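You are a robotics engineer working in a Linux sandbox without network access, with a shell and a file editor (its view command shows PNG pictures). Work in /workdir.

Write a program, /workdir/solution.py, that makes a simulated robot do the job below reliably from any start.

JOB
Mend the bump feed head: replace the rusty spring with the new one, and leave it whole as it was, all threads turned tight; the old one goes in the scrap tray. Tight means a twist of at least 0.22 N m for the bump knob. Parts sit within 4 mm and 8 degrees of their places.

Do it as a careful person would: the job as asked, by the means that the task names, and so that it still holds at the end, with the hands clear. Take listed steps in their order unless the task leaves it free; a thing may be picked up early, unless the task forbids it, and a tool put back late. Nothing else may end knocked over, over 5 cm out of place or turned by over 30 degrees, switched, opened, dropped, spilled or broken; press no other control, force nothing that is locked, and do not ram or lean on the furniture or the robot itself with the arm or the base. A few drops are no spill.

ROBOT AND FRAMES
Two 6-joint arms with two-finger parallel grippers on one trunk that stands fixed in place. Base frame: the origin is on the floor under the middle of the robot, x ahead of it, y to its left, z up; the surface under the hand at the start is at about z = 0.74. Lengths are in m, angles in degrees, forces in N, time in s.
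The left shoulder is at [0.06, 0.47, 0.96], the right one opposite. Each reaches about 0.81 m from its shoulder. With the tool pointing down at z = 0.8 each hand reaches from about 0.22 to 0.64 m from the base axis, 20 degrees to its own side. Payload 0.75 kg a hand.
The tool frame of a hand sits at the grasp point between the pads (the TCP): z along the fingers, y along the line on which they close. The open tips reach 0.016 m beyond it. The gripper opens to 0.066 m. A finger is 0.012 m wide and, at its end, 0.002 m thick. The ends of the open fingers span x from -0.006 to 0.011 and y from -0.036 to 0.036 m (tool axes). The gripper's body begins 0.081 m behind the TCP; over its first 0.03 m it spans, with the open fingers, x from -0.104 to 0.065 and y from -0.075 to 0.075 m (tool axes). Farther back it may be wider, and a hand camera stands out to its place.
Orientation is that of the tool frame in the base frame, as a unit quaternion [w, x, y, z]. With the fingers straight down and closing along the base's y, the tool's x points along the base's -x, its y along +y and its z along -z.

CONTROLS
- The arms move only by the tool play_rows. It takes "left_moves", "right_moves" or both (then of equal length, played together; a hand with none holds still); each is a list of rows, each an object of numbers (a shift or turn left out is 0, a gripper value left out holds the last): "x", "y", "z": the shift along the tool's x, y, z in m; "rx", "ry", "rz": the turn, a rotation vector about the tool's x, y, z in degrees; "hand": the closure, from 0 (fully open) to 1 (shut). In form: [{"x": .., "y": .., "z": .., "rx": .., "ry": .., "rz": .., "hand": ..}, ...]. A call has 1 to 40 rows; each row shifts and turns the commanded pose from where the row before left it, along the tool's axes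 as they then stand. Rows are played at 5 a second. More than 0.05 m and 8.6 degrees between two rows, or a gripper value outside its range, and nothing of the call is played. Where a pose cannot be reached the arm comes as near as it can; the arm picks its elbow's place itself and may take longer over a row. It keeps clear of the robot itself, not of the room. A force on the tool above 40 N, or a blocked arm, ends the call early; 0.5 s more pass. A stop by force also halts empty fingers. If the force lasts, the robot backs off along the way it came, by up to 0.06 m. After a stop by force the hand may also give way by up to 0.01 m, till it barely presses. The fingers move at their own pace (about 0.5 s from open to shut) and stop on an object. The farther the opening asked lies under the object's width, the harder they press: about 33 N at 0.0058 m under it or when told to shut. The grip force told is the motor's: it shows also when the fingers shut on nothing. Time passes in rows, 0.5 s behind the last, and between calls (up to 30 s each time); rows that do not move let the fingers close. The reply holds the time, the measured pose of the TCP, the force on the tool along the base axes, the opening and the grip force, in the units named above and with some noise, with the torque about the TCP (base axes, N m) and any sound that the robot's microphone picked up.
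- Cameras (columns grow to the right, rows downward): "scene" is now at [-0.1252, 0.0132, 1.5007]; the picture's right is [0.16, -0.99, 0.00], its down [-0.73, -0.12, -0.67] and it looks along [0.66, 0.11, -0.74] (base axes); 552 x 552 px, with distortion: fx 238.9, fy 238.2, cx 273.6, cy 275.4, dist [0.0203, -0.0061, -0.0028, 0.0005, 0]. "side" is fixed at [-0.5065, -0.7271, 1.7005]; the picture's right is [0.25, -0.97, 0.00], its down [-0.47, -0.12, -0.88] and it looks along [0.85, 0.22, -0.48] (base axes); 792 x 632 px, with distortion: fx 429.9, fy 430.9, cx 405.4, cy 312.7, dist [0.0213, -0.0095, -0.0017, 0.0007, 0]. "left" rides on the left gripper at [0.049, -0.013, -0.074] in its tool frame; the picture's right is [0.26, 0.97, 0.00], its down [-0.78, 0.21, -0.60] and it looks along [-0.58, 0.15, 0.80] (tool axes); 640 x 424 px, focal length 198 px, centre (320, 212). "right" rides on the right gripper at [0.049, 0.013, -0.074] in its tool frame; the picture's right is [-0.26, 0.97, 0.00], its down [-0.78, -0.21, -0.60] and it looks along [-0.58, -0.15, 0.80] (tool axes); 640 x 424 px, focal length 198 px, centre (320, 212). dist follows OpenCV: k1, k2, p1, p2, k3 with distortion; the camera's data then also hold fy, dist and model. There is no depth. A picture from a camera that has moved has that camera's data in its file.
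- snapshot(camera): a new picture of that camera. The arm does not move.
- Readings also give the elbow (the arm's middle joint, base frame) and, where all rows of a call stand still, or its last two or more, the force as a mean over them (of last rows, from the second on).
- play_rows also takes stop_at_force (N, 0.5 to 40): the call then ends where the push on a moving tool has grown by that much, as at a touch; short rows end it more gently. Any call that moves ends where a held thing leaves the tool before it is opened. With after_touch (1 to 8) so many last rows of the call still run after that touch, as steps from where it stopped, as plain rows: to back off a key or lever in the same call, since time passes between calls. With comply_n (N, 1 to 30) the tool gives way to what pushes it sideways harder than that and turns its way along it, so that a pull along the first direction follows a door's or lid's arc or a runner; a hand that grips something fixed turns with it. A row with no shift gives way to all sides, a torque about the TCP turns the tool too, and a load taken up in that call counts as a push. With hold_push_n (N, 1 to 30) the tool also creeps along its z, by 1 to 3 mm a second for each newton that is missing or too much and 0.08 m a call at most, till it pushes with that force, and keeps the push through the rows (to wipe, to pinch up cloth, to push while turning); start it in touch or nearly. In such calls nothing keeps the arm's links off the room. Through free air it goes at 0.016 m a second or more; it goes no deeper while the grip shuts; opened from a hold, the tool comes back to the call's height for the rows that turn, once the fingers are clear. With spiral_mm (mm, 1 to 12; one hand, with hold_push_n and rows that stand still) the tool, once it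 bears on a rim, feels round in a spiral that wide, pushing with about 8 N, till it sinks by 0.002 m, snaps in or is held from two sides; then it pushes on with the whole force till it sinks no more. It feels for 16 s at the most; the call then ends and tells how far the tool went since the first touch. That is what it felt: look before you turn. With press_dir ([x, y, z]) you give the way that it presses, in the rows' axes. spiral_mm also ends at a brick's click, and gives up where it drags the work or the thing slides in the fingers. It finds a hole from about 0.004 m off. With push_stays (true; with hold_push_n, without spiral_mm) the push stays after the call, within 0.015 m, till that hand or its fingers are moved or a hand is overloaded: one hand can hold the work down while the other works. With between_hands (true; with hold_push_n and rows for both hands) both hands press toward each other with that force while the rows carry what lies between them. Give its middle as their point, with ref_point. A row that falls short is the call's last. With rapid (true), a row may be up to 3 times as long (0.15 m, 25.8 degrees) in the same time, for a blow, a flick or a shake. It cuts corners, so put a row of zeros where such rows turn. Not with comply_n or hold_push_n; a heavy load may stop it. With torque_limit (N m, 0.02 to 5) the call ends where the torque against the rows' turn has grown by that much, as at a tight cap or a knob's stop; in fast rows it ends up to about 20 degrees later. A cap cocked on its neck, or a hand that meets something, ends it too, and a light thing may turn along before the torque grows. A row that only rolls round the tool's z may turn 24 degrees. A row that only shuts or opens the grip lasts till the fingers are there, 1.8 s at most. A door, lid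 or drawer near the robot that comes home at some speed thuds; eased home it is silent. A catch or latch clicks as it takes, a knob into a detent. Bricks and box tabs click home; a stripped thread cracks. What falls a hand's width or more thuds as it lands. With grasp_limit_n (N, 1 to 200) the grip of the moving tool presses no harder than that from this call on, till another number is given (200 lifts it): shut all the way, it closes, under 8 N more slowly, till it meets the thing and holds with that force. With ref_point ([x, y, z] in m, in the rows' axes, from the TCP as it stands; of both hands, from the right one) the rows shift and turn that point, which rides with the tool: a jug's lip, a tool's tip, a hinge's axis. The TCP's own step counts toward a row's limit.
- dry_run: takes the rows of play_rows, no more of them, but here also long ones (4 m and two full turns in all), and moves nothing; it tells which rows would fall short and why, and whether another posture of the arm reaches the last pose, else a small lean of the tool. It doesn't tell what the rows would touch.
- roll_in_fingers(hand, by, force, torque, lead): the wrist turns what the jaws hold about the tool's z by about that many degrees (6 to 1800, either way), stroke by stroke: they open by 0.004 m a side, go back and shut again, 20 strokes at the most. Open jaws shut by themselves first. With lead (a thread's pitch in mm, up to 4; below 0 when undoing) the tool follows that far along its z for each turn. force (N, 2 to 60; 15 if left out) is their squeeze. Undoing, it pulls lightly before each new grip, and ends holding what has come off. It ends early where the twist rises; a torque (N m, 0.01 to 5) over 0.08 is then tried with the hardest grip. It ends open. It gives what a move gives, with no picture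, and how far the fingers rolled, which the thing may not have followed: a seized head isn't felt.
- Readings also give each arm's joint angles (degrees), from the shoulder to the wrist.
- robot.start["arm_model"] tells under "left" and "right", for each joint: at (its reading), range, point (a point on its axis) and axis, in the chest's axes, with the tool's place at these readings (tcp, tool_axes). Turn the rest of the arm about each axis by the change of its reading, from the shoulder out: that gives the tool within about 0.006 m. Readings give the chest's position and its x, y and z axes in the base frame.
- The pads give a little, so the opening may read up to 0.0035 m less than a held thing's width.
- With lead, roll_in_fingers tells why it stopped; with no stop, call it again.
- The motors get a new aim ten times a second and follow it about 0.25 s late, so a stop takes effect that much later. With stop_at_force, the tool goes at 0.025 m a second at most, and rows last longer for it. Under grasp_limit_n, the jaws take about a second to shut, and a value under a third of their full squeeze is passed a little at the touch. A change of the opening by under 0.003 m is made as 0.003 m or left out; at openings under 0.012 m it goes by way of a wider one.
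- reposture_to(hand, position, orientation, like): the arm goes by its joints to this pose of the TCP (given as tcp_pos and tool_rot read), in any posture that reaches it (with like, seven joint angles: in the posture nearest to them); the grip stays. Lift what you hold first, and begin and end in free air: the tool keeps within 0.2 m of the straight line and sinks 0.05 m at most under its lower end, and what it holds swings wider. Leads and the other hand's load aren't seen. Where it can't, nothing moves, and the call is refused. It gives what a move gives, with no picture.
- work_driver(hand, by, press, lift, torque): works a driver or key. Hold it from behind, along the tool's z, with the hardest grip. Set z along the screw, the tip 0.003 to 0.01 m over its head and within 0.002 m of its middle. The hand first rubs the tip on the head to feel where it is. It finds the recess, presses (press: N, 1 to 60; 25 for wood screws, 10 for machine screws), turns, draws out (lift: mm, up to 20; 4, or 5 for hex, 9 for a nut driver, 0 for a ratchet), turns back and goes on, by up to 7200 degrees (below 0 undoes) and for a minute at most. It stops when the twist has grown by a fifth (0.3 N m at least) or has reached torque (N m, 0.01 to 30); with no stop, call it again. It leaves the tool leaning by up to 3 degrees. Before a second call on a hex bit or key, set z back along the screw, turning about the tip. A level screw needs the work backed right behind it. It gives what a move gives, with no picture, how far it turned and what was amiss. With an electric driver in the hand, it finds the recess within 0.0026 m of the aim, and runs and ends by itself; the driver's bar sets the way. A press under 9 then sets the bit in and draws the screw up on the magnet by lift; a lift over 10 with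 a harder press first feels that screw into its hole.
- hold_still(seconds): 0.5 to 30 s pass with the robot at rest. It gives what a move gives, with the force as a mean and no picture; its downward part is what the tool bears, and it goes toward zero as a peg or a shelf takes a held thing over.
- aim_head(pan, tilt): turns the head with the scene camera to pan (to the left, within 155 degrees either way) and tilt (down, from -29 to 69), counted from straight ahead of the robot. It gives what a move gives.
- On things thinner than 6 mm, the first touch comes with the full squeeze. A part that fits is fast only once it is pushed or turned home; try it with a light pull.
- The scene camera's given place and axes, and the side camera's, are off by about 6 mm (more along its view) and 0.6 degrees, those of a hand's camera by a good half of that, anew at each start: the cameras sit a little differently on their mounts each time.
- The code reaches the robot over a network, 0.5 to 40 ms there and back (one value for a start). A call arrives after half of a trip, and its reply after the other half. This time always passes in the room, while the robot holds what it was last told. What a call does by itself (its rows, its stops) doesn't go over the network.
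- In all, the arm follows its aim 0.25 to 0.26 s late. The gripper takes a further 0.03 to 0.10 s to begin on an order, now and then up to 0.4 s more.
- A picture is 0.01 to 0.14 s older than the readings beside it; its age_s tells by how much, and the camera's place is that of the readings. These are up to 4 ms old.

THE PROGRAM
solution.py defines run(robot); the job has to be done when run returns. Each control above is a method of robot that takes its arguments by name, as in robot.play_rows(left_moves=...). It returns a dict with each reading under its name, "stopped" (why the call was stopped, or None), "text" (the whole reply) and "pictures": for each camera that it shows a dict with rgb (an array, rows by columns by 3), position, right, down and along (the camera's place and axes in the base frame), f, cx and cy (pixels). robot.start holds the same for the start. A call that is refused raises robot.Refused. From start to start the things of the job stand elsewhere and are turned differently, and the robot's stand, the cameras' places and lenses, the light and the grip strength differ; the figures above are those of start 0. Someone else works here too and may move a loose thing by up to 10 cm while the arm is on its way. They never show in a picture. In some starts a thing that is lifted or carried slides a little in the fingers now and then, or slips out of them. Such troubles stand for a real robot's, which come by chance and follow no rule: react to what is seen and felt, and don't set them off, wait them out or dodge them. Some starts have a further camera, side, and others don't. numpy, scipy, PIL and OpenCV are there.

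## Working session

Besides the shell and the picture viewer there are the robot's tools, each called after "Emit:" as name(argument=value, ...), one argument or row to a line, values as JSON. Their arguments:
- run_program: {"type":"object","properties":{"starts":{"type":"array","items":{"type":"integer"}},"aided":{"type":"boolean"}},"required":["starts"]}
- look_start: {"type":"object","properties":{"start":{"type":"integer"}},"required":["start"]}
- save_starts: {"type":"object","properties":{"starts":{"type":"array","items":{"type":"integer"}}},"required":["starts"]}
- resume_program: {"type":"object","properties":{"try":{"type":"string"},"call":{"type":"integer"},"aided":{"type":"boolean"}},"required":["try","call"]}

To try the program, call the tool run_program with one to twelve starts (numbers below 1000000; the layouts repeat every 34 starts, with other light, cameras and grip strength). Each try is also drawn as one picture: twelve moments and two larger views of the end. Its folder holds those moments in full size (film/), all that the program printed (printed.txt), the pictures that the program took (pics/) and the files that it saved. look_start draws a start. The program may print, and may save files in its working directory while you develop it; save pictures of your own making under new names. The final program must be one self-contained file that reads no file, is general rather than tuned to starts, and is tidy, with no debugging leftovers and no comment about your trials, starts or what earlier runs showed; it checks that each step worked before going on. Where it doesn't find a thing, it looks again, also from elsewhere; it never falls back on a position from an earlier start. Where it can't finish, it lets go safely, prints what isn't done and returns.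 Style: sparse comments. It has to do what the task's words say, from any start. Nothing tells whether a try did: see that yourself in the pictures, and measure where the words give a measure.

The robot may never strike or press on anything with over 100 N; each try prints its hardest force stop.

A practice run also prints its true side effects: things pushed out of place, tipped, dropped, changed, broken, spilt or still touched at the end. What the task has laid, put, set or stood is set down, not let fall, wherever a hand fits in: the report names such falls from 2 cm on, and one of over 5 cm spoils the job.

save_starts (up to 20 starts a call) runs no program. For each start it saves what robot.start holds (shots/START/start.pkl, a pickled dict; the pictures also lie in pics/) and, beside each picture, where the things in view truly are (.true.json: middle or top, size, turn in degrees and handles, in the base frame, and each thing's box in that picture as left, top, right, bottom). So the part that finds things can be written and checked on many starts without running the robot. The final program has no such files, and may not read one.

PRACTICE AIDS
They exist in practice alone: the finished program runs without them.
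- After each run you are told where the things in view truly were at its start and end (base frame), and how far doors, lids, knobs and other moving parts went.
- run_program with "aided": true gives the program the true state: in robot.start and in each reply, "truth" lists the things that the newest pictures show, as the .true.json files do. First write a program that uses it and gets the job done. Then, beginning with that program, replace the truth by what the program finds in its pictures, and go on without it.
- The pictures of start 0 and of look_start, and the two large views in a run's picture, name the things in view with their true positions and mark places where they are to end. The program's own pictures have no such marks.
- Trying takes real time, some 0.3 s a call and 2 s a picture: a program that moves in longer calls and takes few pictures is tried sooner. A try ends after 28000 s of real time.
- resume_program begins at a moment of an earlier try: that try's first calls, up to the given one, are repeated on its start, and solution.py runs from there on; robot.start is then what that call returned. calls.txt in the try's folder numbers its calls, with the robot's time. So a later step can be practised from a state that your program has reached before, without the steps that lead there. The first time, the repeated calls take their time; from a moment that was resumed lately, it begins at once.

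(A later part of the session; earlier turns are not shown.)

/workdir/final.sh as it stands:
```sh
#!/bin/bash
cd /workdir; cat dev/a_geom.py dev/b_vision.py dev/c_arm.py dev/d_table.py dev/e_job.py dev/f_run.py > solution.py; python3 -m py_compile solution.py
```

```bash
cd /workdir && python3 dig.py 031; ./final.sh; wc -l solution.py; awk 'length>120' solution.py | wc -l; sed -n 1,320p solution.py
```

```text
123 | 194:s7 fit spring q0.32 d6 t0; snap@18 | Tz 0.19 0.59
124 | snap@17 | Tz 0.22 0.72
125 | 190:s7 fit spring q0.31 d3 t0; snap@30 | Tz 0.5 0.62
126 | 168:MOVED rusty spring 57; snap@25 | Tz 0.45 0.43 0.47 0.61
127 | 18:s0 fit spring q0.0 d0 t0; 203:MOVED thrust ring 53; snap@22 | Tz 0.4 0.64
128 | snap@20 | Tz 0.37 0.51 0.54
129 | snap@16 | Tz 0.24 0.73
130 | snap@20 | Tz 0.39 0.46 0.46 0.56
131 | 169:MOVED rusty spring 53; snap@30; 363:MISHAP the thread has not caught; 364:s11 retry | Tz 0.53
132 | 18:s0 fit spring q0.26 d1 t0; 167:MOVED rusty spring 68; snap@20 | Tz 0.41 0.38 0.39 0.59
133 | 18:s0 fit spring q0.0 d0 t0; 123:TILT thrust ring 24 z73; 125:s4 fit ring q0.26 d2 t2; 133:s4 fit ring q0.48 d1 t9; snap@20 | Tz 0.43 0.68
148 | 244:grasp touch 9; snap@21 | Tz 0.32 0.62
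1473 solution.py
0
"""Mend a bump feed head: strip it, swap the rusty spring for the new one and rebuild it.

The arms' readings are off by millimetres and degrees, so every grasp and fit is steered by
the hand cameras: outlines of the known parts are fitted to the pictures.
"""
from collections import namedtuple

import cv2
import numpy as np
from scipy.spatial.transform import Rotation

MM = 1e-3
DEG = np.pi / 180
TABLE = 0.74
UP = np.array([0.0, 0.0, 1.0])
DOWN = np.diag([-1.0, 1.0, -1.0])
norm = np.linalg.norm


class Failed(Exception):
    """A step did not work."""


def frame(p=(0, 0, 0), R=np.eye(3)):
    T = np.eye(4)
    T[:3, :3], T[:3, 3] = R, p
    return T


def inverse(T):
    return frame(-T[:3, :3].T @ T[:3, 3], T[:3, :3].T)


def apply(T, points):
    return points @ T[:3, :3].T + T[:3, 3]


def turn(vector):
    return Rotation.from_rotvec(vector).as_matrix()


def rotvec(R):
    return Rotation.from_matrix(R).as_rotvec()


def yawed(degrees):
    return turn(UP * degrees * DEG)


def twisted(T, x, about=None):
    """T shifted by x[:3] and turned by x[3:] about a point (its own origin by default)."""
    about = T[:3, 3] if about is None else about
    R = turn(x[3:])
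    return frame(about - R @ about + x[:3], R) @ T


def difference(A, B):
    """The twist that takes B to A."""
    return np.r_[A[:3, 3] - B[:3, 3], rotvec(A[:3, :3] @ B[:3, :3].T)]


def spread(mm, degrees):
    return np.diag(np.r_[np.broadcast_to(mm, 3) * MM, np.broadcast_to(degrees, 3) * DEG] ** 2)


def ramp(x, low, high):
    return np.clip((x - low) / (high - low), 0, 1)


def bearing(v):
    return np.arctan2(v[1], v[0]) / DEG


def tilt(T):
    return np.arccos(np.clip(T[2, 2], -1, 1)) / DEG


def on_table(xy, yaw=0.0):
    return frame([xy[0], xy[1], TABLE], yawed(yaw))


def pointing(yaw, lean=0.0):
    """The tool's axes: fingers down, leaning ahead by lean, the camera looking along yaw."""
    return yawed(yaw) @ turn([0, -lean * DEG, 0]) @ DOWN


def raised(T, mm):
    return frame(UP * mm * MM) @ T


def heading(T):
    """The tool's yaw in degrees: 0 where its camera looks straight ahead."""
    return np.arctan2(-T[0, 1], T[1, 1]) / DEG


# Turned parts: (radius, height) corners in mm. A third number says which outlines show in a
# picture: RIM for the circle at that corner, SIDE for the flank that follows it.
RIM, SIDE = 1, 2
BOTH = RIM | SIDE
PROFILES = {
    'housing': [(0, 30), (49.8, 30, BOTH), (49.8, 55), (54.2, 55), (54.2, 57.7, RIM), (49.7, 57.7), (49.7, 65.6, RIM),
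                (46, 64, RIM), (46, 34, RIM), (7.5, 34, SIDE), (7.5, 85.9, RIM), (3.9, 89.5, SIDE), (3.9, 101.4, RIM),
                (0, 101.4)],
    'spring': [(9.8, 0, RIM), (11.7, 0, BOTH), (11.7, 25.8, RIM), (9.8, 25.8, RIM), (9.8, 0)],
    'ring': [(8.1, 0, RIM), (15.1, 0, BOTH), (15.1, 8.8, RIM), (8.1, 8.8, RIM), (8.1, 0)],
    'spool': [(16, 0), (41, 0, RIM), (41, 2), (37, 2), (37, 22), (41, 22), (41, 24, RIM), (19.5, 24, BOTH),
              (19.5, 49.4, RIM), (8, 49.4, RIM), (8, 29), (16, 29), (16, 0)],
    'cover': [(54.5, 0, BOTH), (54.5, 11.3, RIM), (26.45, 11.3, BOTH), (26.45, 27, RIM), (20.7, 27, RIM), (20.7, 9)],
    'knob': [(0, 0), (23, 0, BOTH), (23, 15.6, RIM), (15, 20.5), (0, 23)],
}
PROFILES['old spring'] = PROFILES['spring']
PLATE = np.array([55.0, 60.0, 5.5])
BOLT = np.array([45.0, 50.0, 9.5])
STUD = 101.4
# For each part, in mm: the height of its foot in the head, of the TCP over its foot, and its width there.
SEAT = {'housing': 0, 'old spring': 34, 'spring': 34, 'ring': 60, 'spool': 40, 'cover': 58.3, 'knob': 89}
GRIP = {'old spring': 27, 'spring': 27, 'ring': 17, 'spool': 45, 'cover': 30, 'knob': 18.5}
WIDTH = {'old spring': 24, 'spring': 24, 'ring': 30, 'spool': 39, 'cover': 53, 'knob': 46}

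# One finger in mm (tool x, distance from the pad, tool z).
FINGER_EDGES = [((8.6, 1.4, 16), (14.4, 14.9, -14), 20), ((7.2, 0.2, 16), (0.2, 0.2, 16), 8),
                ((-1.2, 0.2, 16), (-18.7, 4.8, -34), 24)]
FINGER_HULLS = [[(8.6, 0, 16), (8.6, 1.4, 16), (-1.2, 0.2, 16), (-29, 7.5, -64), (-29, 40, -64), (18, 23, -32),
                 (18, 0, -32), (18, 0, -64), (18, 40, -64)],
                [(17, 0, -24), (17, 24, -24), (25, 0, -31), (25, 27, -31), (31, 0, -42), (31, 32, -42), (33, 0, -64),
                 (33, 40, -64), (0, 40, -64)]]


def finger_points(points, gap, side):
    P = np.array(points, float) * MM
    P[..., 1] = side * (P[..., 1] + gap / 2)
    return P


def ring_of(radius, z, count, centre=(0, 0)):
    a = np.arange(count) * 2 * np.pi / count
    tangents = np.c_[-np.sin(a), np.cos(a), 0 * a]
    return np.c_[centre[0] + radius * np.cos(a), centre[1] + radius * np.sin(a), 0 * a + z], tangents


def line_of(a, b, count):
    s = (np.arange(count)[:, None] + 1.0) / (count + 1)
    return np.add(a, s * np.subtract(b, a)), np.tile(np.subtract(b, a), (count, 1))


def outline(name, eye):
    """Points and tangents (mm, in the part's frame) of the edges that show from eye."""
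    pieces, profile = [], PROFILES[name]
    towards, distance = np.arctan2(eye[1], eye[0]), np.hypot(eye[0], eye[1])
    for (r, z, *shows), (r1, z1, *_) in zip(profile, profile[1:] + profile[:1]):
        if shows and shows[0] & RIM:
            pieces.append(ring_of(r, z, int(20 + 1.4 * r)))
        if shows and shows[0] & SIDE and distance > r + 3:
            for a in towards + np.array([-1, 1]) * np.arccos(r / distance):
                c, s = np.cos(a), np.sin(a)
                pieces.append(line_of((r * c, r * s, z), (r1 * c, r1 * s, z1), int(2 + abs(z1 - z) / 3)))
    if name == 'housing':
        corners = np.array([(1, 1), (-1, 1), (-1, -1), (1, -1)])
        for a, b in zip(corners, np.roll(corners, -1, 0)):
            out = (a + b) / 2
            z = 0 if out @ eye[:2] > abs(out) @ PLATE[:2] else PLATE[2]
            pieces.append(line_of(np.r_[a * PLATE[:2], z], np.r_[b * PLATE[:2], z], 30))
            pieces.append(ring_of(4.1, BOLT[2], 12, a * BOLT[:2]))
    return tuple(np.vstack(part) for part in zip(*pieces))


def first_hit(name, eye, rays):
    """How far along each ray from eye (mm, in the part's frame) the part is met."""
    hit, profile = np.full(len(rays), np.inf), PROFILES[name]
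    (ex, ey, ez), (dx, dy, dz) = eye, rays.T
    with np.errstate(all='ignore'):
        for (r0, z0, *_), (r1, z1, *_) in zip(profile, profile[1:]):
            if z0 == z1:
                t = (z0 - ez) / dz
                r = np.hypot(ex + t * dx, ey + t * dy)
                found = [(t, (r >= min(r0, r1)) & (r <= max(r0, r1)))]
            else:
                k = (r1 - r0) / (z1 - z0)
                e = r0 + k * (ez - z0)
                a, b = dx * dx + dy * dy - (k * dz) ** 2, ex * dx + ey * dy - e * k * dz
                root = np.sqrt(b * b - a * (ex * ex + ey * ey - e * e))
                found = [(t, abs(ez + t * dz - (z0 + z1) / 2) <= abs(z1 - z0) / 2)
                         for t in ((-b - root) / a, (-b + root) / a)]
            for t, inside in found:
                hit = np.where(inside & (t > 0) & (t < hit), t, hit)
    return hit


class Picture:
    def __init__(self, shot):
        self.rgb, self.f = shot['rgb'], shot['f']
        self.centre = np.array([shot['cx'], shot['cy']]) - 0.5
        u, _, vt = np.linalg.svd(np.array([shot['right'], shot['down'], shot['along']]).T)
        self.given = self.pose = frame(shot['position'], u @ vt)
        self.log = np.log(cv2.GaussianBlur(self.rgb.astype(np.float32), (0, 0), 0.6) + 25)
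        self.hidden, self.located = np.zeros(self.rgb.shape[:2], np.uint8), False

    def project(self, points, pose=None):
        Q = apply(inverse(self.pose if pose is None else pose), points)
        return Q[..., :2] / np.maximum(Q[..., 2:], 3 * MM) * self.f + self.centre

    def shows(self, pixels):
        ok = ((pixels > 4) & (pixels < np.array(self.hidden.shape[::-1]) - 5)).all(-1)
        u, v = pixels[ok].round().astype(int).T
        ok[ok] = self.hidden[v, u] == 0
        return ok

    def hide_fingers(self, mount, gap):
        for side in (-1, 1):
            for hull in FINGER_HULLS:
                pixels = self.project(finger_points(hull, gap, side), mount)
                cv2.fillConvexPoly(self.hidden, cv2.convexHull(pixels.round().astype(np.int32)), 1)
        self.hidden = cv2.dilate(self.hidden, np.ones((7, 7), np.uint8))

    def normals(self, points, tangents):
        t = self.project(points + 1e-5 * tangents / norm(tangents, axis=1)[:, None]) - self.project(points)
        return t[:, ::-1] * [1, -1] / (norm(t, axis=1)[:, None] + 1e-15)

    def edges(self, parts, others=()):
        """Visible edge points of the parts, given as (name, pose), with their picture normals."""
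        eye, found = self.pose[:3, 3], []
        for name, T in parts:
            P, tangents = outline(name, apply(inverse(T), eye) / MM)
            found.append((apply(T, P * MM), tangents @ T[:3, :3].T))
        P, tangents = (np.vstack(part) for part in zip(*found))
        ok = self.shows(self.project(P)) & ((P - eye) @ self.pose[:3, 2] > 10 * MM)
        for name, T in [*parts, *others]:
            rays = (P - eye) @ T[:3, :3] / MM
            ok &= first_hit(name, apply(inverse(T), eye) / MM, rays) > 1 - 1.5 / norm(rays, axis=1)
        return P[ok], self.normals(P[ok], tangents[ok])

    def contrast(self, pixels, normals, reach, step):
        """Offsets along the normals, and the strength of the edge at each."""
        s, k = np.arange(-reach - 1, reach + 1.01, step), round(1 / step)
        along = np.array([-1.2, 0, 1.2])[:, None] * (normals[:, ::-1] * [1, -1])[:, None, None]
        grid = (pixels[:, None, None] + s[:, None, None] * normals[:, None, None] + along).astype(np.float32)
        colours = cv2.remap(self.log, grid.reshape(len(pixels), -1, 2), None, cv2.INTER_LINEAR,
                            borderMode=cv2.BORDER_REPLICATE).reshape(len(pixels), len(s), 3, 3).mean(2)
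        return s[k:-k], norm(colours[:, 2 * k:] - colours[:, :-2 * k], axis=2)

    def nearest_edges(self, pixels, normals, sigma):
        s, g = self.contrast(pixels, normals, max(3, int(2.5 * sigma + 1)), 0.5)
        peak = (g[:, 1:-1] > g[:, :-2]) & (g[:, 1:-1] >= g[:, 2:])
        score = peak * (g ** 2.3 / (g ** 2 + 0.15 ** 2) * np.exp(-0.5 * (s / sigma) ** 2))[:, 1:-1]
        i, j = np.arange(len(g)), score.argmax(1) + 1
        a, b, c = g[i, j - 1], g[i, j], g[i, j + 1]
        offset = s[j] + np.clip(0.25 * (a - c) / np.minimum(a - 2 * b + c, -1e-6), -0.5, 0.5)
        return pixels + offset[:, None] * normals, peak[i, j - 1] * b ** 2 / (b ** 2 + 0.15 ** 2)


class Fit:
    """Moves the camera by a twist x about a point, with prior covariance cov, till the edges match."""

    def __init__(self, pic, edges, about, cov, search=0, guess=np.zeros(6), rough=(3, 2)):
        self.pic, self.start, self.about, self.prior = pic, pic.pose, about, np.linalg.inv(cov)
        self.x, self.cov, self.quality, self.count = guess, cov, 0.0, 0
        for sigma in [*([None] if search else rough), 1.5, 1.2, 1, 1]:
            pic.pose = twisted(self.start, self.x, about)
            self.points, self.normals = edges()
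            if len(self.points) < 12:
                self.x, self.cov, self.quality, self.count = np.zeros(6), cov, 0.0, 0
                break
            pixels = pic.project(self.points)
            if sigma is None:
                self.solve(pixels + self.best_shift(pixels, search), np.ones(len(pixels)), 1.0, 100.0)
            else:
                self.solve(*pic.nearest_edges(pixels, self.normals, sigma), sigma, sigma / 2)
        pic.pose = self.start

    def best_shift(self, pixels, reach):
        s, g = self.pic.contrast(pixels, self.normals, int(reach * 1.42 + 2), 1.0)
        g, steps = g ** 2 / (g ** 2 + 0.2 ** 2), np.arange(-reach, reach + 1)
        shifts = np.stack(np.meshgrid(steps, steps), -1).reshape(-1, 2)
        score = g[np.arange(len(g)), np.round(shifts @ self.normals.T - s[0]).astype(int)].sum(1)
        return shifts[score.argmax()]

    def solve(self, targets, weights, sigma, scale):
        def misses(x):
            return ((self.pic.project(self.points, twisted(self.start, x, self.about)) - targets) * self.normals).sum(1)

        for _ in range(3):
            r = misses(self.x)
            J = np.array([misses(self.x + 1e-5 * e) - r for e in np.eye(6)]).T / 1e-5
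            w = weights / (1 + (r / scale) ** 2) / sigma ** 2
            self.cov = np.linalg.inv(J.T @ (J * w[:, None]) + self.prior)
            self.x = self.x - self.cov @ (J.T @ (w * r) + self.prior @ self.x)
        self.hits = weights * (abs(misses(self.x)) < 0.8)
        self.quality, self.count = self.hits.mean(), len(r)

    def moved(self, T):
        """Where a part at T is, if it is the part that is off and not the camera."""
        return inverse(twisted(np.eye(4), self.x, self.about)) @ T


def fit_mount(pic, given, gap):
    """The camera's true pose in the tool frame, from the outline of the open fingers."""
    lines = [line_of(*finger_points([a, b], gap, side), n) for side in (-1, 1) for a, b, n in FINGER_EDGES]
    P, tangents = (np.vstack(part) for part in zip(*lines))
    pic.pose = given
    pixels, normals = pic.project(P), pic.normals(P, tangents)
    s, g = pic.contrast(pixels, normals, 60, 1.0)
    shifts = np.stack(np.meshgrid(*[np.arange(-15, 16) * MM] * 3), -1).reshape(-1, 3)
    index = np.round(((pic.project(P - shifts[:, None]) - pixels) * normals).sum(2) - s[0]).astype(int)
    score, fits = (g ** 2 / (g ** 2 + 0.4 ** 2))[np.arange(len(P)), index.clip(0, len(s) - 1)].sum(1), []
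    for _ in range(8):
        shift = shifts[score.argmax()]
        score[norm(shifts - shift, axis=1) < 3.5 * MM] = 0
        pic.pose = frame(given[:3, 3] + shift, given[:3, :3])
        fits.append(Fit(pic, lambda: (P, normals), pic.pose[:3, 3], spread(5, 0.6)))
    fit = max(fits, key=lambda fit: fit.quality)
    return twisted(fit.start, fit.x)


JOINTS = [0, 1, 3, 4, 5, 6]
LEAST_MOVE = np.array([0.025, 0.04, 0.05, 0.04, 0.04, 0.5]) * DEG
SLACK = np.array([0.28, 0.63, 0.45, 0.25, 0.12, 0.33]) * DEG
TOUCH = 6.5
OPEN = 0.066
WRIST = 0.2
# The robot's own base, which no part of a hand may enter: up to this x and this height.
```

```bash
cd /workdir && sed -n 320,780p solution.py
```

```text
# The robot's own base, which no part of a hand may enter: up to this x and this height.
BASE = np.array([0.176, np.inf, TABLE + 0.095])


class Kinematics:
    def __init__(self, start, side):
        model = start['arm_model'][side]
        chest = np.array(start['chest position'])
        self.zero = np.array(model['at'])[JOINTS] * DEG
        self.limits = np.array(model['range'])[JOINTS] * DEG
        self.points = np.array(model['point'])[JOINTS] + chest
        self.axes = np.array(model['axis'])[JOINTS]
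        self.axes /= norm(self.axes, axis=1)[:, None]
        self.tool = frame(model['tcp'] + chest, turn(rotvec(np.array(model['tool_axes']).T)))
        self.shoulder = self.points[1]
        self.sense = -np.sign(self.axes[5] @ self.tool[:3, 2])

    def forward(self, q):
        """The tool's pose and the Jacobian."""
        T, axes, points = np.eye(4), [], []
        for point, axis, R in zip(self.points, self.axes, turn(self.axes * (q - self.zero)[:, None])):
            axes.append(T[:3, :3] @ axis)
            points.append(apply(T, point))
            T = T @ frame(point - R @ point, R)
        T = T @ self.tool
        return T, np.c_[np.cross(axes, T[:3, 3] - points), axes].T

    def solve(self, T, q):
        """Joint angles for pose T, starting from q, or None where it is out of reach."""
        low, high = (self.limits + [3 * DEG, -3 * DEG]).T
        low[2] = 26 * DEG
        for _ in range(40):
            now, J = self.forward(q)
            error = difference(T, now)
            if norm(error) < 1e-6:
                return q
            step = np.linalg.solve(J.T @ J + 1e-7 * np.eye(6), J.T @ error)
            q = np.clip(q + step * min(1, 0.4 / abs(step).max()), low, high)
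        return None


class Arm:
    """One arm: moves to true poses, making up for joint friction and for errors in the readings."""

    def __init__(self, robot, side):
        self.robot, self.side = robot, side
        self.kin = Kinematics(robot.start, side)
        self.take(robot.start)
        self.aim = self.goal = self.q
        self.held = self.grip = self.dropped = None
        # Each joint stops short of its aim by a lag, plus a slack against the way that it moved.
        self.lag, self.slack = np.zeros(6), SLACK.copy()
        self.friction_doubt = np.array([np.diag([0.6 * DEG, 0.2 * s]) ** 2 for s in SLACK])
        self.origin, self.shoulder = np.array([0.4, 0.0, TABLE]), self.kin.shoulder
        sd = np.r_[[1.5 * DEG] * 6, [30 * MM] * 2, 3 * MM, 5 * DEG, [0.4 * MM] * 3, [0.2 * DEG] * 3,
                   [0.01] * 9, [3 * DEG] * 9]
        self.weights, self.doubt, self.offset = np.zeros(len(sd)), np.diag(sd ** 2), np.zeros(6)
        shot = robot.start['pictures'].get(side) or robot.snapshot(camera=side)['pictures'][side]
        self.given_mount = inverse(self.read) @ Picture(shot).given
        self.mount = fit_mount(Picture(shot), self.given_mount, self.gap)
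        self.picture(shot)

    def take(self, reply):
        self.reply = reply
        q, place = np.array(self.value('joint angles'))[JOINTS] * DEG, np.array(self.value('tcp_pos'))
        T, J = self.kin.forward(q)
        J, error = J[:3] / (0.1 * MM), (place - T[:3, 3]) / (0.1 * MM)
        self.q = q + np.linalg.solve(J.T @ J + np.eye(6) / (0.03 * DEG) ** 2, J.T @ error)
        self.read = frame(place, self.kin.forward(self.q)[0][:3, :3])
        self.gap, self.force = self.value('finger_gap'), np.array(self.value('contact_force'))

    def value(self, key):
        return self.reply[f'{self.side}_{key}']

    def basis(self, q):
        """How the error of the read pose depends on joint offsets, on the head's place and on the tool's."""
        T, J = self.kin.forward(q)
        arm, R = T[:3, 3] - self.origin, T[:3, :3]
        place = np.c_[np.eye(6)[:, :3], np.r_[np.cross(UP, arm), UP]]
        return np.c_[J, place, np.kron(np.eye(2), R), np.kron(np.eye(6), arm - 0.12 * UP)]

    def true_pose(self, q):
        return twisted(self.kin.forward(q)[0], self.basis(q) @ self.weights + self.offset)

    @property
    def pose(self):
        return self.true_pose(self.q)

    @property
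    def give(self):
        """How many mm the command must go beyond a touch, up or down, for each newton."""
        return (self.kin.forward(self.q)[1][2] ** 2).sum() / 0.5

    @property
    def roll(self):
        """The last joint's angle, counter-clockwise from above."""
        return self.kin.sense * self.q[5] / DEG

    def joints_for(self, T, q):
        for _ in range(3):
            q = self.kin.solve(twisted(T, -(self.basis(q) @ self.weights + self.offset)), q)
            if q is None:
                return None
        return q

    def posture(self, T, gap=OPEN):
        """Joint angles for a pose that the arm reaches with some bend to spare, or None."""
        if norm(apply(T, -WRIST * UP) - self.shoulder) > 0.64:
            return None
        q = self.joints_for(T, self.q * (np.arange(6) < 5))
        if q is None or q[2] < 32 * DEG or (apply(self.kin.forward(q)[0], hand_points(gap)) < BASE).all(1).any():
            return None
        return q

    def stretch(self, points):
        return norm(points[..., :2] - self.shoulder[:2], axis=-1)

    def neutral(self, q):
        """The aim at which the joints rest at q with no push either way. The shoulder sags with the reach."""
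        reach = norm((self.kin.forward(q)[0][:3, 3] - self.kin.shoulder)[:2])
        return q + self.lag + np.eye(6)[1] * 3 * DEG * (0.37 - reach)

    def picture(self, shot=None):
        pic = self.last_picture = Picture(shot or self.robot.snapshot(camera=self.side)['pictures'][self.side])
        q = self.kin.solve(pic.given @ inverse(self.given_mount), self.q)
        pic.q = self.q if q is None else q
        pic.tool = self.true_pose(pic.q)
        pic.pose = pic.tool @ self.mount
        pic.hide_fingers(self.mount, self.gap)
        return pic

    def locate(self, pic, parts, others=(), search=0, shift=np.eye(4)):
        """Corrects the arm's pose by a picture of fixed parts, which the others may hide; shift is a first guess."""
        B = self.basis(pic.q)
        prior = B @ self.doubt @ B.T + spread(0.5, 0.15)
        tool = twisted(self.kin.forward(pic.q)[0], B @ self.weights)
        pic.pose = tool @ self.mount
        fit = Fit(pic, lambda: pic.edges(parts, others), tool[:3, 3], prior, search, difference(shift @ tool, tool))
        pic.located = bool(fit.quality > 0.5 and fit.count > 60)
        if pic.located:
            gain = self.doubt @ B.T @ np.linalg.inv(prior)
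            self.weights = self.weights + gain @ fit.x
            self.doubt = self.doubt - gain @ (prior - fit.cov) @ gain.T
            self.offset = np.zeros(6)
            self.offset = difference(twisted(tool, fit.x), self.true_pose(pic.q))
            error = self.true_pose(pic.q) - self.kin.forward(pic.q)[0]
            self.shoulder = self.kin.shoulder + apply(error, -WRIST * UP)
        pic.tool = self.true_pose(pic.q)
        pic.pose = pic.tool @ self.mount

    def correct_height(self, error):
        """Corrects the arm's pose by a touch, which shows that the tool is so much higher than reckoned."""
        row = self.basis(self.q)[2]
        gain = self.doubt @ row / (row @ self.doubt @ row + (1.5 * MM) ** 2)
        self.weights, self.doubt = self.weights + gain * error, self.doubt - np.outer(gain, row @ self.doubt)

    def play(self, rows, **options):
        """Plays the rows; tells whether they ran to their end."""
        for i in range(0, len(rows), 40):
            self.take(self.robot.play_rows(**{self.side + '_moves': rows[i:i + 40]}, **options))
            stopped = self.reply['stopped'] or 'out of reach' in self.reply['text']
            if stopped:
                self.aim = self.goal = self.q
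                self.friction_doubt[:, 0, 0] += (0.3 * DEG) ** 2
            if self.held and ('left the tool' in self.reply['text'] or self.gap < (WIDTH[self.held] - 8) * MM):
                self.dropped, self.held = self.held, None
                raise Failed(f'the {self.dropped} has slipped out of the fingers')
            if stopped:
                return False
        return True

    def drive(self, aims, then=(), **options):
        """Plays rows that take the command through these joint angles."""
        poses = [self.kin.forward(q)[0] for q in [self.aim, *aims]]
        rows = []
        for A, B in zip(poses, poses[1:]):
            D = inverse(A) @ B
            count = int(max(norm(D[:3, 3]) / 0.048, norm(rotvec(D[:3, :3])) / (8.4 * DEG))) + 1
            part = rotvec(D[:3, :3]) / count
            for i in range(count):
                values = np.r_[turn(-i * part) @ D[:3, 3] / count, part / DEG]
                rows.append(dict(zip(('x', 'y', 'z', 'rx', 'ry', 'rz'), map(float, values))))
        self.aim = aims[-1]
        return self.play([*rows, *then], **options)

    def follow(self, path, free=True):
        """Moves through joint angles, leading each joint by its friction in the way that it goes."""
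        start = self.q if free else self.goal
        lead, aims = (self.aim - self.neutral(start)).clip(-self.slack, self.slack), []
        for a, b in zip([start, *path], path):
            before, lead = lead, np.where(abs(b - a) > LEAST_MOVE, np.sign(b - a) * self.slack, lead)
            if abs(lead - before)[:5].max() > 0.7 * DEG:
                aims.append(self.neutral(a) + lead)
            aims.append(self.neutral(b) + lead)
        self.goal = path[-1]
        done = self.drive(aims)
        if done and free and abs(self.force[2]) < TOUCH:
            self.learn(start, lead)
        return done

    def learn(self, start, lead):
        drift = 0.03 * DEG + 0.012 * norm((self.q - start)[:5])
        for j, (P, behind) in enumerate(zip(self.friction_doubt, self.aim - self.neutral(self.q))):
            P[0, 0] += drift ** 2
            h = np.array([1, np.sign(lead[j])])
            miss = behind - h[1] * self.slack[j]
            if abs(lead[j]) > 0.99 * self.slack[j] and (h[1] * (self.q - start)[j] > 0.2 * DEG or h[1] * miss > 0):
                gain = P @ h / (h @ P @ h + (0.22 * DEG) ** 2)
                self.lag[j] += gain[0] * miss
                self.slack[j] = np.clip(self.slack[j] + gain[1] * miss, 0.6 * SLACK[j], 1.4 * SLACK[j])
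                P -= np.outer(gain, h @ P)

    def line(self, T, q, step):
        """Joint angles along the straight line from q to T, slowing at its end, or None."""
        now, path = self.true_pose(q), []
        d = difference(T, now)
        rows = max(norm(d[:3]) / step, norm(d[3:]) / (7.5 * DEG))
        shares = list(np.linspace(0, 1, int(rows) + 2)[1:])
        if rows * step > 0.012:
            shares.insert(-1, 1 - 0.25 / len(shares))
        for share in shares:
            q = self.joints_for(twisted(now, d * share), q)
            if q is None:
                return None
            path.append(q)
        return path

    def move(self, *poses, step=0.03, free=True):
        """Straight lines through the poses. A move that is not free starts from the last goal, as in a guide."""
        path = [self.q if free else self.goal]
        for T in poses:
            part = self.line(T, path[-1], step)
            if part is None:
                raise Failed(f'the {self.side} arm cannot reach {T[:3, 3].round(3)}')
            path += part
        if not self.follow(path[1:], free):
            raise Failed(f'the {self.side} arm was stopped')

    def settle(self, T, across):
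        for _ in range(3):
            d = difference(T, self.pose)
            if self.force[2] > TOUCH or norm(d[:2]) < across * MM and abs(d[2]) < 1.8 * MM and norm(d[3:5]) < 0.8 * DEG:
                return
            self.move(T)

    def step(self, rise, correction=np.zeros(6)):
        """Raises the goal by so many mm, whatever holds the tool; tells how far the tool rose."""
        start = self.pose[2, 3]
        self.move(raised(twisted(self.true_pose(self.goal), correction), rise), step=0.004, free=False)
        return (self.pose[2, 3] - start) / MM

    def ease(self, then=(), **options):
        """Takes all push and pull off the tool, where it stands."""
        self.goal = self.q
        return self.drive([self.neutral(self.q)], then, **options)

    def spin(self, degrees, rise=0.0, **options):
        """Turns the last joint, counter-clockwise from above, while the tool rises by so many mm."""
        count = int(abs(degrees) / 23) + 1
        aim = self.aim + np.eye(6)[5] * self.kin.sense * degrees * DEG
        raised_aim = self.kin.solve(self.kin.forward(aim)[0] @ frame(-rise * MM * UP), aim)
        if raised_aim is None:
            raised_aim, rise = aim, 0.0
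        self.aim, self.goal = raised_aim, self.goal + raised_aim - self.aim
        row = {'z': -rise * MM / count, 'rz': -float(degrees) / count}
        return self.play([row] * count, **options)

    def heard(self, *sounds):
        return any(sound in line for line in self.reply['text'].splitlines() if line.startswith('heard')
                   for sound in sounds)

    def set_gap(self, gap, force=200):
        self.ease([{'hand': float(np.clip(1 - gap / OPEN, 0, 1))}], grasp_limit_n=force)


# The table is charted on a grid. Things are told from its wood by a tint: pale (grey, white or black) or red.
CELL = 2 * MM
CORNER = np.array([0.1, -0.6])
GRID = CORNER + CELL * np.stack(np.mgrid[:330, :600], -1)
PALE, RUSTY, RED = range(3)
Sighting = namedtuple('Sighting', 'pic pose quality')
TRAY = np.array([65.0, 50.0, 22.0])
# Radius, and height of the widest part, in mm.
LOOKS = {'spring': (12, 18, PALE), 'old spring': (12, 13, RUSTY), 'ring': (15, 7, PALE), 'spool': (41, 22, PALE),
         'cover': (54, 11, RED), 'knob': (23, 12, PALE), 'tray': (0, 18, PALE)}


def box(half, top):
    return np.array([(i * half[0], j * half[1], z) for i, j in ((1, 1), (-1, 1), (-1, -1), (1, -1)) for z in (0, top)])


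def blocks(name):
    """Convex pieces (points in mm) that together enclose a thing."""
    if name == 'tray':
        return [box(TRAY + 2, TRAY[2])]
    profile = [corner[:2] for corner in PROFILES[name]]
    pieces = [np.vstack([ring_of(r0 + 2, z0, 16)[0], ring_of(r1 + 2, z1, 16)[0]])
              for (r0, z0), (r1, z1) in zip(profile, profile[1:]) if z0 != z1]
    return pieces + [box(PLATE + 2, BOLT[2]), box((35, 35), 30)] * (name == 'housing')


def fill(image, pixels, value):
    cv2.fillConvexPoly(image, cv2.convexHull(pixels.clip(-9999, 9999).round().astype(np.int32)), value)


def cells(points):
    return (points[..., :2] - CORNER) / CELL


def plan_view(pic, height, things=()):
    """A picture laid out on a level plane: the tints of each cell, and how well it is seen."""
    hidden = pic.hidden.copy()
    for name, T in things:
        for block in blocks(name):
            fill(hidden, pic.project(apply(T, block * MM)), 1)
    points = np.dstack([GRID, np.full(GRID.shape[:2], TABLE + height * MM)])
    pixels, rays = pic.project(points).astype(np.float32), pic.pose[:3, 3] - points
    distance = norm(rays, axis=2)
    seen = cv2.remap(1 - hidden, pixels, None, cv2.INTER_NEAREST) * ramp(rays[..., 2] / distance, 0.35, 0.85)
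    seen *= ramp(distance, 0.75, 0.3)
    r, g, b = np.log(cv2.remap(cv2.GaussianBlur(pic.rgb, (0, 0), 0.8), pixels, None, cv2.INTER_LINEAR) + 10.0).T
    blue, red = (b - r).T, ((r + b) / 2 - g).T
    wood = (seen > 0.1) & (blue < -0.3) & (red < 0.1)
    if wood.sum() < 500:
        return np.zeros((3, *seen.shape)), 0 * seen
    blue, red = blue - np.median(blue[wood]), red - np.median(red[wood])
    return np.array([ramp(blue, 0.1, 0.25), ramp(red, 0.05, 0.12), ramp(red, 0.2, 0.35)]), seen


def blend(views):
    seen = sum(weight for _, weight in views)
    return sum(tints * weight for tints, weight in views) / (seen + 1e-9), seen


def shape_score(tints, seen, tint, depth):
    """How well a shape, given as the depth (mm) of each cell inside it, is tinted and ringed by wood."""
    def mean(image, mask):
        kernel = mask.astype(np.float32) / mask.sum()
        return [cv2.filter2D(layer.astype(np.float32), -1, kernel, borderType=cv2.BORDER_CONSTANT)
                for layer in (known * image, known)]

    known = ramp(seen, 0, 0.15)
    inside, inner_share = mean(tints[tint], depth > 0)
    outside, outer_share = mean(tints[RUSTY] if tint == RUSTY else tints.max(0), (depth < -5) & (depth > -15))
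    return inside / np.maximum(inner_share, 0.6) - (outside + 0.1 * (1 - outer_share)) / np.maximum(outer_share, 0.3)


def shapes(name):
    """The outlines that a thing may have from above, by yaw."""
    radius = LOOKS[name][0] or norm(TRAY[:2])
    count = int((radius + 16) * MM / CELL)
    offsets = np.stack(np.mgrid[-count:count + 1, -count:count + 1], -1) * CELL / MM
    if name != 'tray':
        return [(0, radius - norm(offsets, axis=2))]
    return [(yaw, (TRAY[:2] - abs(offsets @ yawed(yaw)[:2, :2])).min(2)) for yaw in range(0, 180, 6)]


def candidates(name, tints, seen, near, within, least=0.15):
    """Poses on the table at which the tints match a thing, the best first."""
    options = shapes(name)
    scores = np.array([shape_score(tints, seen, LOOKS[name][2], depth) for _, depth in options])
    away = norm(GRID - near[:2], axis=2) / within
    score, found = np.where(away < 1, scores.max(0) - 0.25 * away ** 2, 0), []
    while score.max() > least and len(found) < 6:
        i, j = np.unravel_index(score.argmax(), score.shape)
        found.append((on_table(GRID[i, j], options[scores[:, i, j].argmax()][0]), score[i, j]))
        score[norm(GRID - GRID[i, j], axis=2) < 30 * MM] = 0
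    return found


def assembled(head, names=('housing', 'cover', 'knob')):
    return [(name, raised(head, SEAT[name])) for name in names]


def plate_yaw(pic, head):
    """The head, turned so that the edges of its plate match the picture best."""
    def support(T):
        points, normals = pic.edges(assembled(T)[:1], assembled(T)[1:])
        low = apply(inverse(T), points)[:, 2] < 12 * MM
        if low.sum() < 10:
            return 0
        _, g = pic.contrast(pic.project(points[low]), normals[low], 1, 0.5)
        return (g.max(1) ** 2 / (g.max(1) ** 2 + 0.2 ** 2)).sum() / (low.sum() + 20)

    return max((head @ frame(R=yawed(yaw)) for yaw in range(0, 180, 4)), key=support)


def spot_head(pic):
    """The matches for the whole head in a picture, the best first. Each is tried with its plate both ways round."""
    found = []
    for T, _ in candidates('cover', *plan_view(pic, 72), pic.pose[:3, 3], 0.6):
        centre = apply(T, UP * 70 * MM)
        fit = Fit(pic, lambda: pic.edges(assembled(T)[1:]), centre, spread([6, 6, 12], [3, 3, 0.1]), 6)
        T = plate_yaw(pic, fit.moved(T))
        for T in (T, T @ frame(R=yawed(90))):
            fits = [Fit(pic, lambda: pic.edges(assembled(T)), centre, spread([6, 6, 10], 3), rough=rough)
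                    for rough in ((3, 2), (8, 6, 4, 3, 2))]
            fit = max(fits, key=lambda fit: fit.quality)
            quality = fit.quality * min(1, fit.count / 250)
            if quality > 0.45 and tilt(fit.moved(T)) < 16:
                found.append(Sighting(pic, fit.moved(T), quality))
    return sorted(found, key=lambda one: -one.quality)


class Chart:
    """How surely each cell of the table holds something other than bare wood and the known things."""

    def __init__(self):
        self.taken, self.seen = np.ones(GRID.shape[:2]), np.zeros(GRID.shape[:2])

    def add(self, tints, seen):
        self.taken += (tints.max(0) - self.taken) * seen / (0.5 * self.seen + seen + 1e-9)
        self.seen = np.minimum(self.seen + seen, 1)

    def block(self, place, radius):
        near = norm(GRID - place[:2], axis=2) < radius * MM
        self.taken[near], self.seen[near] = 1, 1

    def heights(self, things):
        """Heights in mm. What is unknown is taken to rise like a steeply leaning board."""
        known = np.zeros(GRID.shape[:2], np.float32)
        for name, T in things:
            for block in blocks(name):
                points, layer = apply(T, block * MM), np.zeros_like(known)
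                fill(layer, cells(points)[:, ::-1], (points[:, 2].max() - TABLE) / MM)
                known = np.maximum(known, layer)
        self.taken[(cv2.dilate(known, np.ones((7, 7))) > 0) & (self.seen < 0.1)] = 0
        unknown = cv2.morphologyEx(np.uint8(self.taken > 0.45), cv2.MORPH_OPEN, np.ones((4, 4)))
        return np.maximum(known, np.minimum(unknown * 5 + 1.9 * depth_in(unknown), 270))


def depth_in(mask):
    return cv2.distanceTransform(np.pad(np.uint8(mask), 1), cv2.DIST_L2, 5)[1:-1, 1:-1] * CELL / MM


def hand_points(gap):
    """Points on the underside of the gripper, in the tool frame."""
    fingers = [(x, side * (gap / MM / 2 + y), 16 - 80 * s) for s in np.linspace(0, 1, 11) for side in (-1, 1)
               for x in (-6 - 23 * s, 2, 11 + 22 * s) for y in (0, 3 + 37 * s)]
    body = [(x, y, -81) for x in np.linspace(-104, 65, 12) for y in np.linspace(-75, 75, 11)]
    camera = [(x, y, -62) for x in (35, 50, 70) for y in (-35, -12, 12, 35)]
    return np.array(fingers + body + camera) * MM


def widened(heights):
    """The heights with a sloping skirt, so that a near miss counts too."""
    for _ in range(6):
        heights = np.maximum(heights, cv2.dilate(heights, np.ones((3, 3))) * 0.85 - 1)
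    return heights


def overlap(heights, points):
    """How far (mm) the points reach down into the things on the table; negative where they clear them."""
    i, j = np.clip(cells(points).round().astype(int), 0, np.array(heights.shape) - 1).T
    return np.where(heights[i, j] > 0, heights[i, j] - (points[:, 2] - TABLE) / MM, -99).max()


STACK = ['old spring', 'ring', 'spool', 'cover', 'knob']
REBUILT = ['spring', *STACK[1:]]
# The height of each part's foot (mm) where it meets its guide.
ENTRY = {'spring': 86, 'ring': 86, 'spool': 72, 'cover': 80.4, 'knob': STUD}
```

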